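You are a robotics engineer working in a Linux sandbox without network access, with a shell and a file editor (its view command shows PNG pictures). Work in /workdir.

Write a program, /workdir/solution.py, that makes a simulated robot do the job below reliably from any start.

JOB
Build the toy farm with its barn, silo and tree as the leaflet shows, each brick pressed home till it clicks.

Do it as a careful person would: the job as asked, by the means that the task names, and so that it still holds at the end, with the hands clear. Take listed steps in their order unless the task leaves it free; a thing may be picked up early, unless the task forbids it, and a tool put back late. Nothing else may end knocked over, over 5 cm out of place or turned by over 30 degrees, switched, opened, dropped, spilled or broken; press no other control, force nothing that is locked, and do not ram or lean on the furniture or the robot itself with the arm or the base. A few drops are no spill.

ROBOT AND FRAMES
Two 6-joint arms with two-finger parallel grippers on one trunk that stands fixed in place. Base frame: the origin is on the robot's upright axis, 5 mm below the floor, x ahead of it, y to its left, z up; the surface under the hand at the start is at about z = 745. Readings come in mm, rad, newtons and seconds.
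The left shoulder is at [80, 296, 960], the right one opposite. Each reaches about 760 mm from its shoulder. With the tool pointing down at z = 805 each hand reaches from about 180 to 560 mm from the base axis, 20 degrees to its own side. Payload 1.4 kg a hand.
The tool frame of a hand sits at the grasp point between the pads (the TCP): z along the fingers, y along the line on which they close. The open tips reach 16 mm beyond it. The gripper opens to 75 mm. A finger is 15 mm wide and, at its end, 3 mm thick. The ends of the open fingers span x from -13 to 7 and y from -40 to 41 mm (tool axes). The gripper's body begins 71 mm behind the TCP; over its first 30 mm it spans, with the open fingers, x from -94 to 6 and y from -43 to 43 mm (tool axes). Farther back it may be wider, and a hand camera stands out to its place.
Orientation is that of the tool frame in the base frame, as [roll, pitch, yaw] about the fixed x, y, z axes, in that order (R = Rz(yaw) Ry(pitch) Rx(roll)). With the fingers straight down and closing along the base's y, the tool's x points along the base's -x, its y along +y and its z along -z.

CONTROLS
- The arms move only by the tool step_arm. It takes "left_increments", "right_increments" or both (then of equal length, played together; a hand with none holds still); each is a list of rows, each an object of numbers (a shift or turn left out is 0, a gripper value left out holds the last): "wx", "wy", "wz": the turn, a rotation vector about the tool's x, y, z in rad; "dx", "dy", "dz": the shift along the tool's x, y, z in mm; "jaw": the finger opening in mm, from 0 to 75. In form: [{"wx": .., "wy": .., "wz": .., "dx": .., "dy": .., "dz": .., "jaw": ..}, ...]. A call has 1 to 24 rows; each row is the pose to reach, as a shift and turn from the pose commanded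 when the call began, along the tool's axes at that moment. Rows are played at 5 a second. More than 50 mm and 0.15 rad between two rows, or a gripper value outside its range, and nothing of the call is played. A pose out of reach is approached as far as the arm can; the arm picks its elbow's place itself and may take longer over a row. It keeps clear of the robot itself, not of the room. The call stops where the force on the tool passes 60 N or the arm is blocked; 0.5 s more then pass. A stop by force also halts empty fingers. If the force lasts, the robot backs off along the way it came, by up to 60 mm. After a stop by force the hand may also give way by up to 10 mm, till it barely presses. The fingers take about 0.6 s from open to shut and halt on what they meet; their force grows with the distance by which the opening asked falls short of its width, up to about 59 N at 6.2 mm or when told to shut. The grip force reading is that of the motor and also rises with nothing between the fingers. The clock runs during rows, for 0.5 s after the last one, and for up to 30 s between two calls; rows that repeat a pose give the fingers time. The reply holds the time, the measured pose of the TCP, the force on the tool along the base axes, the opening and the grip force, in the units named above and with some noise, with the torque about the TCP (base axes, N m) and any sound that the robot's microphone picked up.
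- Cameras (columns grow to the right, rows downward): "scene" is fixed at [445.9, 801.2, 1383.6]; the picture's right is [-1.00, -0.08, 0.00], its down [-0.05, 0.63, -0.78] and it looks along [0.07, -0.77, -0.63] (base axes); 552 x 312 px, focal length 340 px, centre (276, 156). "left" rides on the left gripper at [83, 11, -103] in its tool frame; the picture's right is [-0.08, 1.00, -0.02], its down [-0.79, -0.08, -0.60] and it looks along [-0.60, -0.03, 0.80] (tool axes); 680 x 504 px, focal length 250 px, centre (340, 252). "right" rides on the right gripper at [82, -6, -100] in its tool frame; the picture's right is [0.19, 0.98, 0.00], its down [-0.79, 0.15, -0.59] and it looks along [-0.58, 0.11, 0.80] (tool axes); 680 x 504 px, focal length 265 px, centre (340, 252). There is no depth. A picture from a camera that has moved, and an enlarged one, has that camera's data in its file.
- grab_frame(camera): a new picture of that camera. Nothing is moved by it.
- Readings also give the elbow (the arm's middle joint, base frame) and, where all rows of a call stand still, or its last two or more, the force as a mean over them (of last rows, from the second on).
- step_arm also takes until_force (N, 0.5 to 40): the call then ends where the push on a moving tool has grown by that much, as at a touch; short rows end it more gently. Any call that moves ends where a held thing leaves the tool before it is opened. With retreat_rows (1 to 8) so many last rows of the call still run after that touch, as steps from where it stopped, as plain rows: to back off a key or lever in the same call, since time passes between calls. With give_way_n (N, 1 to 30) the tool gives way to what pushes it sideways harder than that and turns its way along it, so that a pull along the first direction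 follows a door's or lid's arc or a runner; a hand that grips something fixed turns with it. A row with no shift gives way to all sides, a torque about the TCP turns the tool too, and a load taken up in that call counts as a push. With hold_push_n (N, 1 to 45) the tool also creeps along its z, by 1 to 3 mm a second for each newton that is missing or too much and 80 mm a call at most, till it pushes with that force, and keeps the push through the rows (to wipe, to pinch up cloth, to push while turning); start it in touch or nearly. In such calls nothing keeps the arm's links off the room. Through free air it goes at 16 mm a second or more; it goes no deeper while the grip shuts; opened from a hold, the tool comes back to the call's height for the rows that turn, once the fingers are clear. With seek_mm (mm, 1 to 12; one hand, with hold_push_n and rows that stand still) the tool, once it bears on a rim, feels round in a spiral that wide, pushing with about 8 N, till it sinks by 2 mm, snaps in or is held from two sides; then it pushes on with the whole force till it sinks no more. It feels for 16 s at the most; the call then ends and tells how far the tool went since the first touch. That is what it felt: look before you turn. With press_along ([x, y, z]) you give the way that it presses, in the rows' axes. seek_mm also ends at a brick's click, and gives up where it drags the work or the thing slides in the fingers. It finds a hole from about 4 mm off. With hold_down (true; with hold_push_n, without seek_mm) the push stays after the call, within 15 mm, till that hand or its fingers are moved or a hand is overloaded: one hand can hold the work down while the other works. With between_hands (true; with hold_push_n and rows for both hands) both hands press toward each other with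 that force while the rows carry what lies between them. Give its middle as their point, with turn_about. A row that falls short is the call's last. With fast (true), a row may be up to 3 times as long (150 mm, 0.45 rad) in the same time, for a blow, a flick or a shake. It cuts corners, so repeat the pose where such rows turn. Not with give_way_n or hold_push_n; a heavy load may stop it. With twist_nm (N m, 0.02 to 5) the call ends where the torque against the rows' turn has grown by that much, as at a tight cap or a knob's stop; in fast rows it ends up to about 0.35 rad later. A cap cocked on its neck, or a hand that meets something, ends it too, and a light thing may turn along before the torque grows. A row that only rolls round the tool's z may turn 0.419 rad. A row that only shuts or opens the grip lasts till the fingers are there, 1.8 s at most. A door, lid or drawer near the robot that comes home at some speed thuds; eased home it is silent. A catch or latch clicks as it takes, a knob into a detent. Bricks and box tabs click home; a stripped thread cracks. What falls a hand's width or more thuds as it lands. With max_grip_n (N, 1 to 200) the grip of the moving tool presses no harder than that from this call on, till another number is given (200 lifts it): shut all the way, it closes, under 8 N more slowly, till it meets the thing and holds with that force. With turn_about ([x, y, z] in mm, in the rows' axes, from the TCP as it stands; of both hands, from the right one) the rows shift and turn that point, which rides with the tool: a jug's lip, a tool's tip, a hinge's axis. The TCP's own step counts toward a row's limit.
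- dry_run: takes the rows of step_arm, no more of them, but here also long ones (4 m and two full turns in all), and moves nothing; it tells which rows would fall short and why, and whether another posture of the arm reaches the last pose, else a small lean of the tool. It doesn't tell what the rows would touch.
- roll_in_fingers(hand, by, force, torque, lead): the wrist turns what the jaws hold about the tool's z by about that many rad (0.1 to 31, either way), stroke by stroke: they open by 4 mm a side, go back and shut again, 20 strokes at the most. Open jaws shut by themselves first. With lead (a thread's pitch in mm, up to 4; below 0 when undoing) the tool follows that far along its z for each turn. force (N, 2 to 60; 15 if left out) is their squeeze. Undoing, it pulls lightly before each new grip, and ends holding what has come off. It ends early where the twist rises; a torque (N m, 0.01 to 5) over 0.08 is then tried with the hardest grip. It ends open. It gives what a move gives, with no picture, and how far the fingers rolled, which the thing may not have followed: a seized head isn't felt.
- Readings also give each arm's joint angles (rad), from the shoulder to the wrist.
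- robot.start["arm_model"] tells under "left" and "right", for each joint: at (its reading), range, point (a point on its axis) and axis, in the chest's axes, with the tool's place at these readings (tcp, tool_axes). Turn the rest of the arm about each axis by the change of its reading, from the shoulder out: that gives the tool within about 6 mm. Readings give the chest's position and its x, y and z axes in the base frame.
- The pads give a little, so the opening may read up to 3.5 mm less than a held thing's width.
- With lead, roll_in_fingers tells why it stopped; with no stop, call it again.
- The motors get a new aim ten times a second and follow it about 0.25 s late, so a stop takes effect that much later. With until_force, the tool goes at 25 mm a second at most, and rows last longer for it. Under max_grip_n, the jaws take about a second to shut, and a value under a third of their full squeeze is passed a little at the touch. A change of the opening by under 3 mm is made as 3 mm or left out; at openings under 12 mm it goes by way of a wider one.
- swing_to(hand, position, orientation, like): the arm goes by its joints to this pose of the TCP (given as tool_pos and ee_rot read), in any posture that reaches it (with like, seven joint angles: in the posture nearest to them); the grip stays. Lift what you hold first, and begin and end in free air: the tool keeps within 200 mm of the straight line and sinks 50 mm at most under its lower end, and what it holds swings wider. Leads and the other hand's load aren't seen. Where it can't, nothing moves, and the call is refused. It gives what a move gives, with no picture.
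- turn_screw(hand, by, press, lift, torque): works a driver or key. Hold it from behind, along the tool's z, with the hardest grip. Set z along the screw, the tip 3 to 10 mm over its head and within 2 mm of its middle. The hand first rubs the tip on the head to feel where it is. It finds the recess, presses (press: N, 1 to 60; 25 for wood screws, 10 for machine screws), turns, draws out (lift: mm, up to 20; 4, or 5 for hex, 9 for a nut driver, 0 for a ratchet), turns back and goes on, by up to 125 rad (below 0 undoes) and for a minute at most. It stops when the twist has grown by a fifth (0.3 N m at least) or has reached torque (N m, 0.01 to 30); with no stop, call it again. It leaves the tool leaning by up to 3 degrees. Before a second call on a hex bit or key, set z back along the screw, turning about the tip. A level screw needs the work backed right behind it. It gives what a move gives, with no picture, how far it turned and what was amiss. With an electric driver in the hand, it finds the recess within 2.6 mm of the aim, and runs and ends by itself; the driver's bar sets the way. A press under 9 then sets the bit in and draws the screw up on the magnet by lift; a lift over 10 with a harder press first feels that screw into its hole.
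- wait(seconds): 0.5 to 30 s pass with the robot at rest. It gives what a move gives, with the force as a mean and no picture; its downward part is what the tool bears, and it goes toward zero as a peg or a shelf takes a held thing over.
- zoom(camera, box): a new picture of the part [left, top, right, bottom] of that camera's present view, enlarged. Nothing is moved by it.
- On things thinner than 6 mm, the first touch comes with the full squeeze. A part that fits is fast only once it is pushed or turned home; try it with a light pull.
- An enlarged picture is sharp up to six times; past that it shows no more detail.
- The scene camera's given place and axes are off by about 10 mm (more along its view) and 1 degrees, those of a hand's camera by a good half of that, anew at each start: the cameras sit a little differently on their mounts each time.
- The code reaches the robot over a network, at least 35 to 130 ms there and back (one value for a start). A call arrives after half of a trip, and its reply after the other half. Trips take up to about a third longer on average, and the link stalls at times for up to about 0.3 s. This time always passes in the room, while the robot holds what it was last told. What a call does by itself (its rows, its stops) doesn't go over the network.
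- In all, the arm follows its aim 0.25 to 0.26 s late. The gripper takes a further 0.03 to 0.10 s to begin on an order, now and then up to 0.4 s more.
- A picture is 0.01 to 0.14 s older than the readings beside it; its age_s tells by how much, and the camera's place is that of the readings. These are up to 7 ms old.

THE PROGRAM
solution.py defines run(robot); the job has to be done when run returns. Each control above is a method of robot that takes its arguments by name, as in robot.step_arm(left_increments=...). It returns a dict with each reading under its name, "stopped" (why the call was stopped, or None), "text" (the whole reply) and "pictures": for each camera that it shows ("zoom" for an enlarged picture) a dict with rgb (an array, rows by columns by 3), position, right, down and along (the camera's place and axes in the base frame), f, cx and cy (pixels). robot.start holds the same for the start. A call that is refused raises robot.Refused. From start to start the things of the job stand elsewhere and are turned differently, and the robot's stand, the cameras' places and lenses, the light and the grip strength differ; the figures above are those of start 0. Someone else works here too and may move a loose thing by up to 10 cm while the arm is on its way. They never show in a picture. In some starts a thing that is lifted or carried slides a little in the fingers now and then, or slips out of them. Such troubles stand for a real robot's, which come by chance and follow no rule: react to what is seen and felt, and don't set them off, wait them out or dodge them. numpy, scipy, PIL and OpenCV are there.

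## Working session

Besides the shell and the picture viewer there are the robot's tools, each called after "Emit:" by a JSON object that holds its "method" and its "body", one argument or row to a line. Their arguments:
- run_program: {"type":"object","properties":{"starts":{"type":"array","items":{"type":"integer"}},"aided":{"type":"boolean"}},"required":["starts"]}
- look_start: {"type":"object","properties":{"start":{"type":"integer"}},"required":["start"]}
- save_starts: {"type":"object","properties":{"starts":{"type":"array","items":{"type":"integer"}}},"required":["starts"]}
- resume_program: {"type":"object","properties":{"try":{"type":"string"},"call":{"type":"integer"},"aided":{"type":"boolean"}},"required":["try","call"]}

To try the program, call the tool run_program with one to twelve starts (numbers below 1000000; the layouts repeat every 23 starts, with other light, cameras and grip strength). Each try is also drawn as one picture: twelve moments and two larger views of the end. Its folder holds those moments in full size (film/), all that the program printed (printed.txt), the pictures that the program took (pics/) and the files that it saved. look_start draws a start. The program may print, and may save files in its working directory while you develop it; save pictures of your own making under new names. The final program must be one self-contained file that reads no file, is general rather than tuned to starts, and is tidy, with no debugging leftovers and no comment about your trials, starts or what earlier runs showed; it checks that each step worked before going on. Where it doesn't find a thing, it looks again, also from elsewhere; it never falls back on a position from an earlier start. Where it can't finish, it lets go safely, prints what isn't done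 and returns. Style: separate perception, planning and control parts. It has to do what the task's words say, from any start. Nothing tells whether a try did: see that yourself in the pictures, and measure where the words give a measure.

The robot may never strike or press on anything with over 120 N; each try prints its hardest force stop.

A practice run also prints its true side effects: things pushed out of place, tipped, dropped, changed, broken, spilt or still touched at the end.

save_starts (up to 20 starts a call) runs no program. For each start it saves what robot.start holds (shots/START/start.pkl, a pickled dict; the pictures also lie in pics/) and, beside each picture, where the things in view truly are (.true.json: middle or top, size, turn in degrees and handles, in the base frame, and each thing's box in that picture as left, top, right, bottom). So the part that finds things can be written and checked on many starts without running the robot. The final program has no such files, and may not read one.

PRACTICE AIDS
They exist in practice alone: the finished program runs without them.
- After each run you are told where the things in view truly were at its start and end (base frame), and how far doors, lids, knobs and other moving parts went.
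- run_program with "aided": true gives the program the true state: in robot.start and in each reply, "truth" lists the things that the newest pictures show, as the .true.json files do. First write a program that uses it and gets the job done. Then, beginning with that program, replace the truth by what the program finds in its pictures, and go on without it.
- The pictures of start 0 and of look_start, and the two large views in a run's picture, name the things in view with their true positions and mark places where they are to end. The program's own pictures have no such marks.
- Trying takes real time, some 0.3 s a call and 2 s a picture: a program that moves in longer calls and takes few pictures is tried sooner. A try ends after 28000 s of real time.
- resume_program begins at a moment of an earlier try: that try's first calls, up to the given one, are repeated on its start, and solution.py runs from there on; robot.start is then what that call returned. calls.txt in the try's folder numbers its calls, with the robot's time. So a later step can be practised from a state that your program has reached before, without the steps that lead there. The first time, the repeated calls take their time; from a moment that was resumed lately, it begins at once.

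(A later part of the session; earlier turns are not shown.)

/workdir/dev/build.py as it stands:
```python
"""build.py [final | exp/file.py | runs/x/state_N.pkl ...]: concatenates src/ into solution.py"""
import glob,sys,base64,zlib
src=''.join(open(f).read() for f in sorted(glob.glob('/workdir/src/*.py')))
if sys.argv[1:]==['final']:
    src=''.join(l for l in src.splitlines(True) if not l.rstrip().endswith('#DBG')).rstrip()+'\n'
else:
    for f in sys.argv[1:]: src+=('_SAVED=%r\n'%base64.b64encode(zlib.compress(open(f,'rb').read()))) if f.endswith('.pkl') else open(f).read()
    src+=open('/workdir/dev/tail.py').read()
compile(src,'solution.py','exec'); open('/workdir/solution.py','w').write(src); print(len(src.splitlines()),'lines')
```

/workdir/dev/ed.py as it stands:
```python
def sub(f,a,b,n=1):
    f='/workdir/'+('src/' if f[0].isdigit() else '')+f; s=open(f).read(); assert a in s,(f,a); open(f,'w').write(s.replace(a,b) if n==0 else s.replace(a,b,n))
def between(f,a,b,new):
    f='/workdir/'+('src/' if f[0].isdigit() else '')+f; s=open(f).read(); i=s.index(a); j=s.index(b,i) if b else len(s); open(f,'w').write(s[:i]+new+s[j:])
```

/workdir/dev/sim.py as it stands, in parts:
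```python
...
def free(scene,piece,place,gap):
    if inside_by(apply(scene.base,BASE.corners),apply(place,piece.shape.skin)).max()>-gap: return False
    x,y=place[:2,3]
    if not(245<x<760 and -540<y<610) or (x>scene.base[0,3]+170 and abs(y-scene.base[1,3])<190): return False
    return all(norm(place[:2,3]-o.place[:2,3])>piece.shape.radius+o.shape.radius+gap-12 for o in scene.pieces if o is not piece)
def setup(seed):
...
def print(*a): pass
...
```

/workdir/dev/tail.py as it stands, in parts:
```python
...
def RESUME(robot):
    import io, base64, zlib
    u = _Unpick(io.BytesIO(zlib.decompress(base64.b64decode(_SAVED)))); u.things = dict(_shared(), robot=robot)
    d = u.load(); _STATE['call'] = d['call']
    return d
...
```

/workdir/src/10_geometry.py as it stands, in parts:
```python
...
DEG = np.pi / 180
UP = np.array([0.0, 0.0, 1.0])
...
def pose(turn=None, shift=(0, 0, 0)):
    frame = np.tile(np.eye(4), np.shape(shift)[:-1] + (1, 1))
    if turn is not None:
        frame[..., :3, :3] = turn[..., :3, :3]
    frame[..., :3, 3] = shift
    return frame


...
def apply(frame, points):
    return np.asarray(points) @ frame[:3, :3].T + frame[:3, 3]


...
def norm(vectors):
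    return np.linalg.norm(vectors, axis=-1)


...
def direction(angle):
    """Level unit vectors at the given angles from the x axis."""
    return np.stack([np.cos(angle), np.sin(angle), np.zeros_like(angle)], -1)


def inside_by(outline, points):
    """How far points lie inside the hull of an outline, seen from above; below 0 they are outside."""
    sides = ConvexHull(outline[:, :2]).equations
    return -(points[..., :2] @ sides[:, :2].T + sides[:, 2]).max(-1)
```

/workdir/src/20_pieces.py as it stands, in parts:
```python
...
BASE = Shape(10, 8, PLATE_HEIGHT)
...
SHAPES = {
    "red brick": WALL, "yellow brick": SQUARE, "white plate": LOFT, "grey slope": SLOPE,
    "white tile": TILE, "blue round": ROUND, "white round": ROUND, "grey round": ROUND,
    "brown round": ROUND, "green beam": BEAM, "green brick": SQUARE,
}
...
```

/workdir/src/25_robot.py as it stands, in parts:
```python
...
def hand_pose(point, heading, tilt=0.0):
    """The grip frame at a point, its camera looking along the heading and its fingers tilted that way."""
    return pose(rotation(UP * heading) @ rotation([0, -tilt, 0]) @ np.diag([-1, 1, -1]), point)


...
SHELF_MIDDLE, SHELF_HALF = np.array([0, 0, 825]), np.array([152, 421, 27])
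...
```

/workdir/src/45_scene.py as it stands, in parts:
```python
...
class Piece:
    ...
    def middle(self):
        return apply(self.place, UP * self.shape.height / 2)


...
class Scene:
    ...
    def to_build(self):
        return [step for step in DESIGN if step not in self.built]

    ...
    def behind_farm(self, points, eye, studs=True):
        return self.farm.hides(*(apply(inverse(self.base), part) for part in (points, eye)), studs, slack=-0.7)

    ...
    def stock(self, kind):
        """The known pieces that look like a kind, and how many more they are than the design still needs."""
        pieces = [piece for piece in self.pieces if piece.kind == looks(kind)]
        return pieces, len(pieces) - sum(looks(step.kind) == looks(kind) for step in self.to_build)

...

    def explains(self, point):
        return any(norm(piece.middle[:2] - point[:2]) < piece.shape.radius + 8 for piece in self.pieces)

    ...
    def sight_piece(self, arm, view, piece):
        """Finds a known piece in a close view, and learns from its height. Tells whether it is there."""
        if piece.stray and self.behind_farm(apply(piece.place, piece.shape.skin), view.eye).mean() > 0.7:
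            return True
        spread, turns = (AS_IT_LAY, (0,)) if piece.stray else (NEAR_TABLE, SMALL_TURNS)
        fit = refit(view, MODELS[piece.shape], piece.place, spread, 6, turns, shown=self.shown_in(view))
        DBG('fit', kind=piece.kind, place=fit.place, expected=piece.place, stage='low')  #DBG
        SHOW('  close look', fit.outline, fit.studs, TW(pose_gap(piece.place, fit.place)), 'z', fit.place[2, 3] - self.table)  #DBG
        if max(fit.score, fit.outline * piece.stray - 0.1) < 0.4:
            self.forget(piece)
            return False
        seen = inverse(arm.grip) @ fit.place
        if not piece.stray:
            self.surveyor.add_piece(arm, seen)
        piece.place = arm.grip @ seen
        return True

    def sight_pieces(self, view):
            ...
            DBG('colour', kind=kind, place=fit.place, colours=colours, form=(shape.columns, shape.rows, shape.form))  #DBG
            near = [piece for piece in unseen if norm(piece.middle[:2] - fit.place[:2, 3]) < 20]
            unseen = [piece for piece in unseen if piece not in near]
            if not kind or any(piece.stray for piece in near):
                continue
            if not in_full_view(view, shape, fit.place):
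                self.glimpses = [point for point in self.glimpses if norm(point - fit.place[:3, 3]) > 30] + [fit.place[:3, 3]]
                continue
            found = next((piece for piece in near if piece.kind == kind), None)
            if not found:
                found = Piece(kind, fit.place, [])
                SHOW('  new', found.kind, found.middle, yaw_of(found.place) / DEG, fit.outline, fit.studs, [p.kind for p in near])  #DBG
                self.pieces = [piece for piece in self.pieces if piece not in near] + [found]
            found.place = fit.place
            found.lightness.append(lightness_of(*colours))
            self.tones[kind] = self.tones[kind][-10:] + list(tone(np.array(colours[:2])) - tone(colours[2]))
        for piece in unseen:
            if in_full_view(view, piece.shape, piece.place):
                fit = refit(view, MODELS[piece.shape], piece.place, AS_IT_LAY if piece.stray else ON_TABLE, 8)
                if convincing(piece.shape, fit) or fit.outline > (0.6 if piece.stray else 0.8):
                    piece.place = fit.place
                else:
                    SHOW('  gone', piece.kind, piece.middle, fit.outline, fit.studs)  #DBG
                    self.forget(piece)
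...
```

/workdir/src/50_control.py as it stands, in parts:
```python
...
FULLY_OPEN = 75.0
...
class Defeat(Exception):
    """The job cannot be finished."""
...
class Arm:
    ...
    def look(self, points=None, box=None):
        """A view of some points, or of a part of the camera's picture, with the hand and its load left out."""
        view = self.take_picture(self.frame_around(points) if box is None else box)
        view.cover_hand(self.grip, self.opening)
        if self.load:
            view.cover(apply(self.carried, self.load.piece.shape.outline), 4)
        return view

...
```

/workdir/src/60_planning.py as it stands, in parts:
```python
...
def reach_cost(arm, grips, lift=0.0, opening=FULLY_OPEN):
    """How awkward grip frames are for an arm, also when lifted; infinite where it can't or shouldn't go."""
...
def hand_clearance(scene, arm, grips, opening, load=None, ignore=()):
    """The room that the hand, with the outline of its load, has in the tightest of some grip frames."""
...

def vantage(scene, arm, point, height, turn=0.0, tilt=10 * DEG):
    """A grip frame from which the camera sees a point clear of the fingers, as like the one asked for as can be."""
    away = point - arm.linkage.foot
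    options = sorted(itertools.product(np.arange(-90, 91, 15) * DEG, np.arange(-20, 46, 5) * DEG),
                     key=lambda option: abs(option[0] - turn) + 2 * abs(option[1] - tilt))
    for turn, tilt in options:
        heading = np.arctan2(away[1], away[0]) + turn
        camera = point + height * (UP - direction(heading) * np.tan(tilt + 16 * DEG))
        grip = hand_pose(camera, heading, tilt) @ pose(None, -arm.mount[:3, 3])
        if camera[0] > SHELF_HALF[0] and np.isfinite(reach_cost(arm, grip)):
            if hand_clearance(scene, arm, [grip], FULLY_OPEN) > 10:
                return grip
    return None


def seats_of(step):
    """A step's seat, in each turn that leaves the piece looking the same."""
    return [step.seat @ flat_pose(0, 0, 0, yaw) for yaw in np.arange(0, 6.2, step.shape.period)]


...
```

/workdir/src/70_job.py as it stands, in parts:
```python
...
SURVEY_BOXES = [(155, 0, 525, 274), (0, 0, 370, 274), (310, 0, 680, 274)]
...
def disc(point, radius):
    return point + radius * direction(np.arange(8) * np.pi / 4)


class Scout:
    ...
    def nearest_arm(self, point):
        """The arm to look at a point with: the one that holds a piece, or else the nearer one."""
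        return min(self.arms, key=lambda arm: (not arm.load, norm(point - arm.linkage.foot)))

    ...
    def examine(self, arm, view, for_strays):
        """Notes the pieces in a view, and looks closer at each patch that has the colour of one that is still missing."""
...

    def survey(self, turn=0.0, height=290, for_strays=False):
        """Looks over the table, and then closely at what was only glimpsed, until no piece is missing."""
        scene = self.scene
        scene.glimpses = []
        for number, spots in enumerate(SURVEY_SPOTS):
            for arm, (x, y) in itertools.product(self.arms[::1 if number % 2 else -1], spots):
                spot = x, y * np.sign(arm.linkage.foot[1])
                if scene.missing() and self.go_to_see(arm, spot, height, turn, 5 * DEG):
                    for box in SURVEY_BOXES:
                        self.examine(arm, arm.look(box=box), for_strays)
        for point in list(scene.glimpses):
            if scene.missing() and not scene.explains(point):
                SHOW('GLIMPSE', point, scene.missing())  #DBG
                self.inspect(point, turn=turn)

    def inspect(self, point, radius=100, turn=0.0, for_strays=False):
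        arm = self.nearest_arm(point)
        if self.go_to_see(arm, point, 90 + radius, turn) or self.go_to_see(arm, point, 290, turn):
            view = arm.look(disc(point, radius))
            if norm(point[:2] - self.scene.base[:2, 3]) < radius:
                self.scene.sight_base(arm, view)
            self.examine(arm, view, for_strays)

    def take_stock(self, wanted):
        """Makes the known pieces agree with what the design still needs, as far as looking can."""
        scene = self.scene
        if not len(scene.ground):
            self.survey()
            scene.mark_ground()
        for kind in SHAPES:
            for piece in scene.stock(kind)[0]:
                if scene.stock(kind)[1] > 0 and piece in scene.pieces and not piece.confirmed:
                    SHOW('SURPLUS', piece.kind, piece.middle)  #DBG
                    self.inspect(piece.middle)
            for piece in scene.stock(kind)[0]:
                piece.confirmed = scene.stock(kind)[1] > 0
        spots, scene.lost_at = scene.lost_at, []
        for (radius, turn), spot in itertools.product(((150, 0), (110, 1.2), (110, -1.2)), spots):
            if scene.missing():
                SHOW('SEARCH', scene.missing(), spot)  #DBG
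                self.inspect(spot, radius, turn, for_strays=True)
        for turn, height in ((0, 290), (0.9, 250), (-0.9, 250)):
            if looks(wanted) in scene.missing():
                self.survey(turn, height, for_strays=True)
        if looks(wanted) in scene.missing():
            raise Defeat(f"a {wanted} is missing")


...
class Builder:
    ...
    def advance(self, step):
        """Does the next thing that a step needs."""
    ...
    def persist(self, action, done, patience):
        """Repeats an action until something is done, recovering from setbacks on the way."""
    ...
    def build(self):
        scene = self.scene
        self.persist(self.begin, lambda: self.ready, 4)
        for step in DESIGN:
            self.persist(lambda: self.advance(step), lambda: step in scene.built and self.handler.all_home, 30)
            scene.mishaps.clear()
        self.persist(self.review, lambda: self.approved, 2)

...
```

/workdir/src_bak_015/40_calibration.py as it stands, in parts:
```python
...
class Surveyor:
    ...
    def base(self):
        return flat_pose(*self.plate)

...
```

Emit:
{"method": "run_program", "body": {
  "starts": [239,262,246]
}}

```text
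start 239: the program ran to its end; ended at 1204 s after 940 calls; force stops 0; side effects: none; picture: runs/051_start239/film.png
truly, at the start (base frame, mm): beige base plate middle [520.0, 88.0, 751.0], turned -160.0 degrees; red two-by-three brick middle [424.0, -47.0, 758.0], turned 142.0 degrees; red two-by-three brick middle [568.0, 452.0, 758.0], turned 48.0 degrees; yellow two-by-two brick middle [445.0, 379.0, 758.0], turned 141.0 degrees; red two-by-three brick middle [370.0, 472.0, 758.0], turned 41.0 degrees; red two-by-three brick middle [343.0, 97.0, 758.0], turned 150.0 degrees; white three-by-six building plate middle [276.0, 574.0, 751.0], turned -154.0 degrees; red two-by-three brick middle [443.0, 268.0, 758.0], turned -122.0 degrees; grey two-by-three sloped brick middle [513.0, -167.0, 758.0], turned 124.0 degrees; grey two-by-three sloped brick middle [551.0, -38.0, 758.0], turned -68.0 degrees; grey two-by-three sloped brick middle [630.0, 141.0, 758.0], turned 41.0 degrees; grey two-by-three sloped brick middle [650.0, -294.0, 758.0], turned -137.0 degrees; white two-by-three building tile middle [496.0, 303.0, 749.0], turned -37.0 degrees; blue round brick middle [390.0, 161.0, 758.0], turned -87.0 degrees; white round brick middle [412.0, -174.0, 758.0], turned -64.0 degrees; blue round brick middle [546.0, 232.0, 758.0], turned -116.0 degrees
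truly, at the end (base frame, mm): beige base plate middle [458.0, 133.0, 751.0], turned -160.0 degrees; red two-by-three brick middle [526.0, 132.0, 783.0], turned 110.0 degrees; red two-by-three brick middle [496.0, 121.0, 809.0], turned 110.0 degrees; yellow two-by-two brick middle [499.0, 114.0, 764.0], turned 110.0 degrees; red two-by-three brick middle [466.0, 110.0, 784.0], turned -70.0 degrees; red two-by-three brick middle [466.0, 110.0, 764.0], turned -70.0 degrees; white three-by-six building plate middle [496.0, 121.0, 796.0], turned -160.0 degrees; red two-by-three brick middle [526.0, 132.0, 764.0], turned 110.0 degrees; grey two-by-three sloped brick middle [526.0, 132.0, 809.0], turned 20.0 degrees; grey two-by-three sloped brick middle [511.0, 127.0, 828.0], turned 20.0 degrees; grey two-by-three sloped brick middle [481.0, 116.0, 828.0], turned -160.0 degrees; grey two-by-three sloped brick middle [466.0, 110.0, 809.0], turned -160.0 degrees; white two-by-three building tile middle [496.0, 121.0, 839.0], turned -70.0 degrees; blue round brick middle [408.0, 81.0, 764.0], turned -70.0 degrees; white round brick middle [409.0, 81.0, 822.0], turned -70.0 degrees; blue round brick middle [409.0, 81.0, 803.0], turned -70.0 degrees
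The farm is built.

start 262: the program ran to its end; ended at 3394 s after 1496 calls; force stops 0; side effects: none; picture: runs/051_start262/film.png
truly, at the start (base frame, mm): beige base plate middle [520.0, 88.0, 751.0], turned -160.0 degrees; red two-by-three brick middle [424.0, -47.0, 758.0], turned 142.0 degrees; red two-by-three brick middle [568.0, 452.0, 758.0], turned 48.0 degrees; yellow two-by-two brick middle [445.0, 379.0, 758.0], turned 141.0 degrees; red two-by-three brick middle [370.0, 472.0, 758.0], turned 41.0 degrees; red two-by-three brick middle [343.0, 97.0, 758.0], turned 150.0 degrees; white three-by-six building plate middle [277.0, 574.0, 751.0], turned -154.0 degrees; red two-by-three brick middle [443.0, 268.0, 758.0], turned -122.0 degrees; grey two-by-three sloped brick middle [513.0, -167.0, 758.0], turned 124.0 degrees; grey two-by-three sloped brick middle [551.0, -38.0, 758.0], turned -68.0 degrees; grey two-by-three sloped brick middle [631.0, 141.0, 758.0], turned 41.0 degrees; grey two-by-three sloped brick middle [650.0, -294.0, 758.0], turned -137.0 degrees; white two-by-three building tile middle [496.0, 303.0, 749.0], turned -37.0 degrees; blue round brick middle [390.0, 160.0, 758.0], turned -87.0 degrees; white round brick middle [412.0, -174.0, 758.0], turned -64.0 degrees; blue round brick middle [546.0, 231.0, 758.0], turned -116.0 degrees
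truly, at the end (base frame, mm): beige base plate middle [461.0, 138.0, 751.0], turned -159.0 degrees; red two-by-three brick middle [529.0, 138.0, 784.0], turned 111.0 degrees; red two-by-three brick middle [499.0, 126.0, 809.0], turned 111.0 degrees; yellow two-by-two brick middle [502.0, 119.0, 764.0], turned 111.0 degrees; red two-by-three brick middle [469.0, 115.0, 783.0], turned -69.0 degrees; red two-by-three brick middle [469.0, 115.0, 764.0], turned -69.0 degrees; white three-by-six building plate middle [499.0, 126.0, 796.0], turned -159.0 degrees; red two-by-three brick middle [529.0, 138.0, 764.0], turned 111.0 degrees; grey two-by-three sloped brick middle [529.0, 138.0, 809.0], turned 21.0 degrees; grey two-by-three sloped brick middle [514.0, 132.0, 828.0], turned 21.0 degrees; grey two-by-three sloped brick middle [575.0, 174.0, 758.0], turned 41.0 degrees; grey two-by-three sloped brick middle [469.0, 115.0, 809.0], turned -159.0 degrees; white two-by-three building tile middle [496.0, 303.0, 749.0], turned -37.0 degrees; blue round brick middle [330.0, 254.0, 758.0], turned -118.0 degrees; white round brick middle [412.0, -174.0, 758.0], turned -64.0 degrees; blue round brick middle [546.0, 231.0, 758.0], turned -116.0 degrees
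Giving up: the grey slope cannot be reached.
Not done: grey slope of step 6, white tile of step 7, blue round of step 8, white round of step 8, blue round of step 9, white rou

start 246: the program ran to its end; ended at 1278 s after 1099 calls; force stops 0; side effects: none; picture: runs/051_start246/film.png
truly, at the start (base frame, mm): beige base plate middle [506.0, -135.0, 747.0], turned -102.0 degrees; red two-by-three brick middle [517.0, -359.0, 753.0], turned -80.0 degrees; red two-by-three brick middle [379.0, -113.0, 753.0], turned -132.0 degrees; yellow two-by-two brick middle [475.0, -256.0, 753.0], turned 145.0 degrees; red two-by-three brick middle [535.0, 231.0, 753.0], turned 38.0 degrees; red two-by-three brick middle [474.0, 311.0, 753.0], turned 148.0 degrees; white three-by-six building plate middle [673.0, 197.0, 747.0], turned 70.0 degrees; red two-by-three brick middle [359.0, 53.0, 753.0], turned -88.0 degrees; grey two-by-three sloped brick middle [304.0, -167.0, 753.0], turned -137.0 degrees; grey two-by-three sloped brick middle [453.0, -434.0, 753.0], turned -1.0 degrees; grey two-by-three sloped brick middle [355.0, 208.0, 753.0], turned 13.0 degrees; grey two-by-three sloped brick middle [374.0, -334.0, 753.0], turned 133.0 degrees; white two-by-three building tile middle [519.0, 119.0, 744.0], turned -87.0 degrees; blue round brick middle [276.0, -486.0, 753.0], turned -31.0 degrees; white round brick middle [603.0, 352.0, 753.0], turned -35.0 degrees; blue round brick middle [288.0, -75.0, 753.0], turned 171.0 degrees
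truly, at the end (base frame, mm): beige base plate middle [449.0, -137.0, 747.0], turned -101.0 degrees; red two-by-three brick middle [473.0, -141.0, 759.0], turned -11.0 degrees; red two-by-three brick middle [485.0, -79.0, 759.0], turned 169.0 degrees; yellow two-by-two brick middle [487.0, -112.0, 759.0], turned 169.0 degrees; red two-by-three brick middle [479.0, -110.0, 804.0], turned -11.0 degrees; red two-by-three brick middle [473.0, -141.0, 779.0], turned -11.0 degrees; white three-by-six building plate middle [479.0, -110.0, 791.0], turned -101.0 degrees; red two-by-three brick middle [485.0, -79.0, 779.0], turned 169.0 degrees; grey two-by-three sloped brick middle [482.0, -94.0, 823.0], turned 79.0 degrees; grey two-by-three sloped brick middle [485.0, -79.0, 804.0], turned 79.0 degrees; grey two-by-three sloped brick middle [476.0, -126.0, 823.0], turned -101.0 degrees; grey two-by-three sloped brick middle [473.0, -141.0, 804.0], turned -101.0 degrees; white two-by-three building tile middle [479.0, -110.0, 834.0], turned 169.0 degrees; blue round brick middle [468.0, -206.0, 798.0], turned -11.0 degrees; white round brick middle [468.0, -206.0, 817.0], turned 169.0 degrees; blue round brick middle [468.0, -206.0, 759.0], turned 79.0 degrees
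The farm is built.
```

```bash
cd /workdir && python dev/sum.py '051*' 600; wc -l sim_b.txt; grep -E "FAIL|[dpFR]{7,}[|]|Error" sim_b.txt | cut -c1-150
```

```text
051_start239 1204s <109 GLIMPSE [278.1 579.1 746.3] ['white plate']>pS 18 12t 18 18 18 .38p 18 18p x18d 18d<506 MAKE ROOM grey slope [574.9 175.5 753.7] ['blue round']>pdp 18 18t 12<POP647> 12 12 <POP727>12<735 white round is not where it was><737 SURPLUS brown round [606.3 526.5 753.6]><739 SURPLUS brown round [385.8  23.1 754.4]> 18tp 12p 18dp t
051_start246 1278s pS x18 x12t x18 24p 24d<353 MAKE ROOM white plate [593.3 188.6 742.1] ['red brick', 'whi>pdp ...T421:46 24p x24 24p xx24p 18p x24t 18 18 18p 18 12t 18 12dp xx18t
051_start262 3394s pS 18 t 12 18 12 30p 12 xx12p 18d 18d<473 grey slope is not between the fingers><482 grey slope is not between the fingers><486 left arm did not get there: out of reach><516 grey slope is not where it was><562 grey slope is not where it was>d<647 grey slope is not where it was><659 grey slope is not where it was>dd<762 grey slope is not between the fingers><813 grey slope is not where it was><856 grey slope is not where it was><907 grey slope is not where it was><947 grey slope is not where it was><986 grey slope is not where it was><1001 grey slope is not where it was><1040 grey slope is not 
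139 sim_b.txt
26 88s FAIL green brick of step 10: the green brick cannot be reached pSm|||||||||p||||||p|p||p|RFRFRFRFRFRFRFRFRFRFRFRFRFRFRFRFRFRFRFRFRFRFRFRFRFRFRF
30 61s FAIL green beam of step 10: the green beam cannot be reached pSm||||p|||d||p|dp||||||d||RFRFRFRFRFRFRFRFRFRFRFRFRFRFRFRFRFRFRFRFRFRFRFRFRFRFRFR
112 201s FAIL white round of step 9: the white round cannot be reached |p||||dm||p|p||p|d||d|p|RFRFRFRFRFRFRFRFRFRFRFRFRFRFRFRFRFRFRFRFRFRFRFRFRFRFRFR
```

```bash
cd /workdir && awk -F'[][ ]' '$2>=455 && $2<=565' runs/051_start262/trace.txt | grep -vE "lead|drag contact|drag end|TEXT" | cut -c1-140 | head -42; cat > dev/fr.py <<'E'
"""fr.py RUN CALL...: the zoom pictures taken at or before these calls"""
import sys,glob,os
from PIL import Image, ImageDraw
d='/workdir/runs/'+sys.argv[1]; C=list(map(int,sys.argv[2:]))
calls=[int(l.split()[0]) for l in open(d+'/calls.txt') if 'zoom' in l]
fs=sorted(glob.glob(d+'/pics/*_zoom.png'),key=lambda f:int(os.path.basename(f).split('_')[0]))
M=Image.new('RGB',(min(len(C),4)*380,((len(C)-1)//4+1)*282))
for k,c in enumerate(C):
    i=max(i for i,x in enumerate(calls) if x<=c); im=Image.open(fs[i]).convert('RGB').resize((380,282),Image.LANCZOS); ImageDraw.Draw(im).text((3,3),str(calls[i]),fill=(0,0,255)); M.paste(im,(k%4*380,k//4*282))
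M.save('/workdir/view/a.png')
E
python dev/fr.py 051_start262 470 473 482 516
```

```text
[456 576s]   in hand 0.81 1.02 [-0.2  0.   0.3 -0.  -0.   0. ]
[456 576s]   press 18 [-0.19, -0.1, 0.19, 0.1, 0.31, -0.01] [-3.1  2.9 16.3]
[457 578s]   released [ 0.8 -0.6 -2.5 -0.1  0.1 -0. ] 55.7
[460 582s] DRAG grey slope left [631.7 140.3 754.2] [-62.3  36.9   0. ] [ 0.5 -0.1 -0.9] tip [-2.3 -6.2 15.8]
[468 597s]   ferry cost 809.93
[468 597s] PICK grey slope left [576.1 175.6 754.8] tilt 16.0 width 47.5
[470 601s]   close look 0.94 0.51 [-0.5  0.6  1.1 -0.   0.   0.3] z 1.71
[470 601s]   approach True [-0.8  0.5  0.9] 0.33
[470 601s]     settle [ -0.4   0.7 -20.    0.4  -0.3   0.4] [ 3.7 13.1  7.9  3.8  5.3  5.9] [-2.1 -7.7  3.5 -5.2 -1.9 -3.4]
[471 602s]     settle [ 2.4  0.7  2.5 -0.1 -0.6  0.2] [ 3.7 13.1  8.3  4.6  5.5  6.2] [-2.1 -7.7  4.4 -6.9 -1.4 -2.9]
[473 604s]   close look 0.0 0.0 [0. 0. 0. 0. 0. 0.] z 1.32
[473 604s] SETBACK the grey slope is not between the fingers
[475 606s] SEARCH ['grey slope'] [575.4 176.1 755.7]
[477 609s]   sighting 1.65 12
[477 609s]   new grey slope [575.9 174.  754.7] 40.7 0.74 1.01 []
[477 609s]   ferry cost 811.77
[477 609s] PICK grey slope left [575.9 174.  754.7] tilt 16.0 width 47.5
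[479 614s]   close look 0.95 0.41 [-0.3  1.1  0.1  0.   0.   0.2] z 0.5
[479 614s]   approach True [-0.4  1.1  0. ] 0.25
[479 614s]     settle [  0.2   1.6 -20.5   0.4   0.5   0.2] [ 3.7 13.7  7.5  3.4  5.5  6.5] [-2.1 -7.   5.9 -5.5 -1.3 -3.4]
[480 615s]     settle [ 1.1 -0.  -0.3  0.  -0.1  0.1] [ 3.7 14.5  6.6  3.2  5.5  6.5] [-2.2 -5.4  3.9 -4.8 -1.3 -3.4]
[482 616s]   close look 0.0 0.0 [0. 0. 0. 0. 0. 0.] z 0.41
[482 616s] SETBACK the grey slope is not between the fingers
[484 618s] SEARCH ['grey slope'] [575.6 175.1 754.8]
[486 620s] SETBACK the left arm did not get there: out of reach
[493 629s]   fallen 0.72 0.26 in view 1.0 filled 0.01 unrest 1.04 lean 115.44 [ 315.2 -273.2  776.9]
[494 629s]   fallen 0.33 0.24 in view 1.0 filled 0.0 unrest 3.52 lean 115.17 [ 309.  -219.2  770.9]
[500 643s]   fallen 0.57 0.96 in view 0.08 filled 0.56 unrest 1.92 lean 141.75 [393.3  28.5 769.1]
[503 651s]   fallen 0.54 0.2 in view 1.0 filled 0.79 unrest 1.94 lean 132.65 [748.5 -65.1 772.8]
[506 651s]   fallen 0.54 0.19 in view 1.0 filled 0.78 unrest 2.03 lean 132.73 [748.6 -65.  772.7]
[510 668s]   fallen 0.28 0.38 in view 1.0 filled 0.76 unrest 1.2 lean 57.84 [367.1  47.  764.4]
[511 668s]   fallen 0.76 -0.12 in view 0.41 filled 0.98 unrest 1.36 lean 8.77 [213.7 290.2 749.1]
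[513 668s]   fallen 0.62 0.04 in view 1.0 filled 0.86 unrest 2.17 lean 139.97 [221.2 226.2 776.5]
[516 687s]   gone grey slope [223.4 220.4 769.2] 0.06 0.23
[516 687s] SETBACK the grey slope is not where it was
[518 689s] SEARCH ['grey slope'] [223.4 220.4 769.2]
[521 692s]   fallen 0.61 0.61 in view 0.32 filled 0.96 unrest 0.94 lean 26.42 [151.5 255.2 756.4]
[522 692s]   fallen 0.44 0.26 in view 1.0 filled 0.0 unrest 3.0 lean 74.02 [161.5 195.1 771.1]
[522 692s] SEARCH ['grey slope'] [223.4 220.4 769.2]
[525 705s]   fallen 0.43 0.1 in view 1.0 filled 0.0 unrest 1.79 lean 111.95 [155.  366.2 772.1]
[526 705s]   fallen 0.7 0.15 in view 0.38 filled 0.99 unrest 2.2 lean 72.55 [153.5 193.9 766. ]
[526 705s] SEARCH ['grey slope'] [223.4 220.4 769.2]
```

View /workdir/view/a.png

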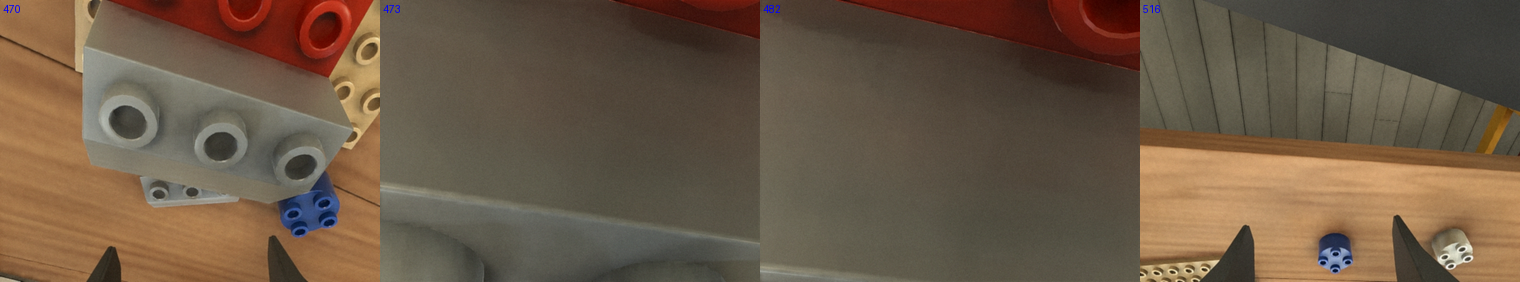

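```bash
cd /workdir && grep -E "gone" runs/051_start262/trace.txt | sed 's/.*gone grey slope//; s/\].*/]/' | tr -d '\n' | tr -s ' ' | cut -c1-900; echo; wc -l sim_b.txt; grep -E "FAIL|[dpFR]{7,}[|]|Error" sim_b.txt | cut -c1-110; cat > dev/sim2.py <<'E'
import sys; seeds=sys.argv[1:]; sys.argv=['x']
from sim import *
import builtins
for s in seeds:
    b,log=setup(int(s))
    def stop(p):
        a=b.scout.nearest_arm(p.middle); builtins.print(s,p.kind,p.middle.round(),'dist',norm((p.middle-a.linkage.foot)[:2]).round(),'base',b.scene.base[:2,3].round(),'inside',inside_by(b.scene.ground,p.middle).round()); raise Defeat('x')
    b.scene.forget=stop
    try: b.build(); builtins.print(s,'ok',''.join(log))
    except Defeat: pass
E
cd dev && python sim2.py 26 30 112
```

```text
 [223.4 220.4 769.2] [ 606. -217.6 767.7] [224.6 219.9 766.4] [153.1 196.1 766.7] [ 610. -215.1 768.9] [ 607.5 -207.6 759.2] [756.6 -50.7 754.6] [752.4 -53.4 758. ] [215.1 269. 763.2] [215.2 211.1 769.6] [212.4 288.9 758. ] [217. 287.6 758.2] [150.3 257.9 773.4] [216.5 290.3 758.3] [183.6 352.7 767.2] [752.6 -53.1 758.4] [221.1 241.9 759.4] [755.2 -51.2 755. ] [ 559. -120.4 754.9] [221.5 242.4 759.3] [759.8 -49.6 755. ] [222.3 241.4 755.7] [756.8 -51.8 757.6] [217.2 287.6 757.5] [217. 265.4 759.2] [759.7 -49.9 755.2]

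145 sim_b.txt
26 88s FAIL green brick of step 10: the green brick cannot be reached pSm|||||||||p||||||p|p||p|RFRFRFRFRFRFRF
30 61s FAIL green beam of step 10: the green beam cannot be reached pSm||||p|||d||p|dp||||||d||RFRFRFRFRFRFRFR
112 201s FAIL white round of step 9: the white round cannot be reached |p||||dm||p|p||p|d||d|p|RFRFRFRFRFRFRFR
26 green brick [733. -22. 752.] dist 728.0 base [ 430. -109.] inside 17.0
30 green beam [749. 537. 756.] dist 729.0 base [452. 130.] inside 21.0
112 white round [743. 559. 754.] dist 731.0 base [454. 151.] inside 15.0
```

```bash
cd /workdir && pkill -f dev/sim.py; python - <<'E'
import sys; sys.path.insert(0,'dev')
from ed import *
sub('45_scene.py','''Tells whether it is there."""
        if piece.stray and self.behind_farm(''','''Tells whether it may still be there."""
        if self.behind_farm(''')
sub('45_scene.py','found = next((piece for piece in near if piece.kind == kind), None)','found = next((piece for piece in near if self.passes_for(piece, kind)), None)')
sub('45_scene.py','self.tones[kind] = self.tones[kind][-10:] + list(','self.tones[found.kind] = self.tones[found.kind][-10:] + list(')
sub('45_scene.py','''    def explains(self, point):''','''    def passes_for(self, piece, kind):
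        """Whether a known piece is what now looks like a kind. Light can deceive, so a stock that adds up is trusted."""
        return piece.kind == kind or (piece.shape is SHAPES[kind] and self.stock(piece.kind)[1] <= 0 <= self.stock(kind)[1])

    def explains(self, point):''')
between('60_planning.py','def vantage(','def seats_of','''def vantage(scene, arm, point, height, turn=0.0, tilt=10 * DEG):
    """A grip frame from which the camera sees a point past the fingers and the farm, as like the one asked for as can be."""
    away, options = point - arm.linkage.foot, []
    beside_farm = scene.buildings and -120 < inside_by(apply(scene.base, BASE.corners), point) < 0
    for its_turn, its_tilt in itertools.product(np.arange(-90, 91, 15) * DEG, np.arange(-20, 46, 5) * DEG):
        heading = np.arctan2(away[1], away[0]) + its_turn
        camera = point + height * (UP - direction(heading) * np.tan(its_tilt + 16 * DEG))
        hidden = scene.behind_farm(disc(point + 12 * UP, 35), camera, studs=False).mean() if beside_farm else 0
        options.append((abs(its_turn - turn) + 2 * abs(its_tilt - tilt) + 2 * np.sqrt(hidden), hand_pose(camera, heading, its_tilt)))
    for _, at_camera in sorted(options, key=lambda option: option[0]):
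        grip = at_camera @ pose(None, -arm.mount[:3, 3])
        if at_camera[0, 3] > SHELF_HALF[0] and np.isfinite(reach_cost(arm, grip)):
            if hand_clearance(scene, arm, [grip], FULLY_OPEN) > 10:
                return grip
    return None


''')
sub('70_job.py','''                    for box in SURVEY_BOXES:
                        self.examine(arm, arm.look(box=box), for_strays)
''','''                    self.scan(arm, for_strays)
''')
sub('70_job.py','''    def survey(self''','''    def scan(self, arm, for_strays):
        """Examines all that a camera shows. Patterns can look like a fallen piece, so those are checked from another side."""
        known = list(self.scene.pieces)
        for box in SURVEY_BOXES:
            self.examine(arm, arm.look(box=box), for_strays)
        for stray in [piece for piece in self.scene.pieces if piece.stray and piece not in known]:
            self.inspect(stray.middle, 150, 0.7, for_strays)

    def survey(self''')
sub('70_job.py','''        spots, scene.lost_at = scene.lost_at, []
        for (radius, turn), spot in itertools.product(((150, 0), (110, 1.2), (110, -1.2)), spots):
''','''        for (radius, turn), spot in itertools.product(((150, 0), (110, 1.2), (110, -1.2)), scene.lost_at):
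''')
sub('70_job.py','''        for turn, height in ((0, 290), (0.9, 250), (-0.9, 250)):
''','''        scene.lost_at = scene.lost_at[searched:]
        for turn, height in ((0, 290), (0.9, 250), (-0.9, 250)):
''')
sub('70_job.py','''        for (radius, turn), spot in itertools''','''        searched = len(scene.lost_at)
        for (radius, turn), spot in itertools''')
sub('dev/sim.py',"    if not(245<x<760","    if np.hypot(x-62,abs(y)-296)>690 or not(245<x<760")
E
python dev/build.py; ls runs/051_start262 | grep -E "state_4[5-9]" | tr '\n' ' '; cat exp/resume.py; awk -F'[][ ]' '$2>=484 && $2<=486' runs/051_start262/trace.txt | cut -c1-420; sed -n '/^def route/,/^def vantage/p' src/60_planning.py | grep -c DBG
```

```text
2909 lines
state_458.pkl state_468.pkl state_473.pkl state_482.pkl state_486.pkl def run(robot):
    builder = RESUME(robot)['builder']; builder.ready = True
    for a in builder.arms: a.goal = a.angles
    for stage in (builder.build, builder.put_loads_aside, builder.withdraw):
        try: stage()
        except Defeat as defeat: print(f"Giving up: {defeat}.")
    print([str(s) for s in builder.scene.to_build])
[484 618s] SEARCH ['grey slope'] [575.6 175.1 754.8]
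[485 620s]   TEXT step_arm ["left hand out of reach, approached as far as the arm can: row 2 (row 2: the arm can't take that pose from this posture; short by 11.0 mm and 0.017 rad)"]
[486 620s] SETBACK the left arm did not get there: out of reach
0
```

```bash
cd /workdir && cat > exp/short.py <<'E'
def run(robot):
    builder = RESUME(robot)['builder']; scene = builder.scene; step = scene.to_build[0]
    for a in builder.arms: a.goal = a.angles
    try: builder.persist(lambda: builder.advance(step), lambda: step in scene.built and builder.handler.all_home, 12); print('step done')
    except Defeat as defeat: print(f"Giving up: {defeat}.")
E
python dev/build.py runs/051_start262/state_486.pkl exp/short.py; rm -rf src_bak_052; cp -r src src_bak_052; (SRC=/workdir/src_bak_052 nohup nice python dev/sim.py 2000,170 150 > sim_c.txt 2>&1 &)
```

```text
2915 lines
```

Emit:
{"method": "resume_program", "body": {
  "try": "051_start262",
  "call": 486
}}

```text
start 262: the program ran to its end; ended at 782 s after 81 calls; force stops 0; side effects: none; picture: runs/052_start262/film.png
truly, at the start (base frame, mm): beige base plate middle [520.0, 88.0, 751.0], turned -160.0 degrees; red two-by-three brick middle [424.0, -47.0, 758.0], turned 142.0 degrees; red two-by-three brick middle [568.0, 452.0, 758.0], turned 48.0 degrees; yellow two-by-two brick middle [445.0, 379.0, 758.0], turned 141.0 degrees; red two-by-three brick middle [370.0, 472.0, 758.0], turned 41.0 degrees; red two-by-three brick middle [343.0, 97.0, 758.0], turned 150.0 degrees; white three-by-six building plate middle [277.0, 574.0, 751.0], turned -154.0 degrees; red two-by-three brick middle [443.0, 268.0, 758.0], turned -122.0 degrees; grey two-by-three sloped brick middle [513.0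, -167.0, 758.0], turned 124.0 degrees; grey two-by-three sloped brick middle [551.0, -38.0, 758.0], turned -68.0 degrees; grey two-by-three sloped brick middle [631.0, 141.0, 758.0], turned 41.0 degrees; grey two-by-three sloped brick middle [650.0, -294.0, 758.0], turned -137.0 degrees; white two-by-three building tile middle [496.0, 303.0, 749.0], turned -37.0 degrees; blue round brick middle [390.0, 160.0, 758.0], turned -87.0 degrees; white round brick middle [412.0, -174.0, 758.0], turned -64.0 degrees; blue round brick middle [546.0, 231.0, 758.0], turned -116.0 degrees
truly, at the end (base frame, mm): beige base plate middle [462.0, 138.0, 751.0], turned -160.0 degrees; red two-by-three brick middle [530.0, 138.0, 784.0], turned 111.0 degrees; red two-by-three brick middle [500.0, 127.0, 809.0], turned 110.0 degrees; yellow two-by-two brick middle [503.0, 119.0, 764.0], turned 110.0 degrees; red two-by-three brick middle [470.0, 116.0, 783.0], turned -70.0 degrees; red two-by-three brick middle [470.0, 116.0, 764.0], turned -70.0 degrees; white three-by-six building plate middle [500.0, 127.0, 796.0], turned -160.0 degrees; red two-by-three brick middle [530.0, 138.0, 764.0], turned 111.0 degrees; grey two-by-three sloped brick middle [530.0, 138.0, 809.0], turned 20.0 degrees; grey two-by-three sloped brick middle [515.0, 132.0, 828.0], turned 20.0 degrees; grey two-by-three sloped brick middle [485.0, 121.0, 829.0], turned -160.0 degrees; grey two-by-three sloped brick middle [470.0, 116.0, 809.0], turned -160.0 degrees; white two-by-three building tile middle [496.0, 303.0, 749.0], turned -37.0 degrees; blue round brick middle [330.0, 252.0, 758.0], turned -119.0 degrees; white round brick middle [412.0, -174.0, 758.0], turned -64.0 degrees; blue round brick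 middle [546.0, 231.0, 758.0], turned -116.0 degrees
step done
```

```bash
cd /workdir && d=$(ls -d runs/052* | head -1); grep -E "GLIMPSE|SETBACK|SEARCH|SURPLUS|gone|DRAG|DROPPED|thud|Traceback|PICK|PUT|PLACE|MAKE|gripped|new|Error" $d/trace.txt | cut -c1-130 | head -30
```

```text
[513 694s]   gone grey slope [221.4 242.5 756.5] -0.0 0.32
[520 711s] PICK grey slope left [574.9 174.1 753.6] tilt 16.0 width 47.5
[526 730s]   gripped 46.7 [-0.7 -0.9  1.7  0.2 -0.3  0. ]
[527 731s] PUT grey slope [460.1 469.2 744.8] lean 0.0
[534 744s] PICK grey slope left [459.1 469.7 754.4] tilt 16.0 width 47.5
[542 757s]   gripped 46.7 [ 0.6  0.2 -0.2  0.1 -0.1  0.2]
[543 758s] PLACE grey slope of step 6 left [1. 0. 0.]
```

```bash
cd /workdir && python dev/build.py
```

```text
2909 lines
```

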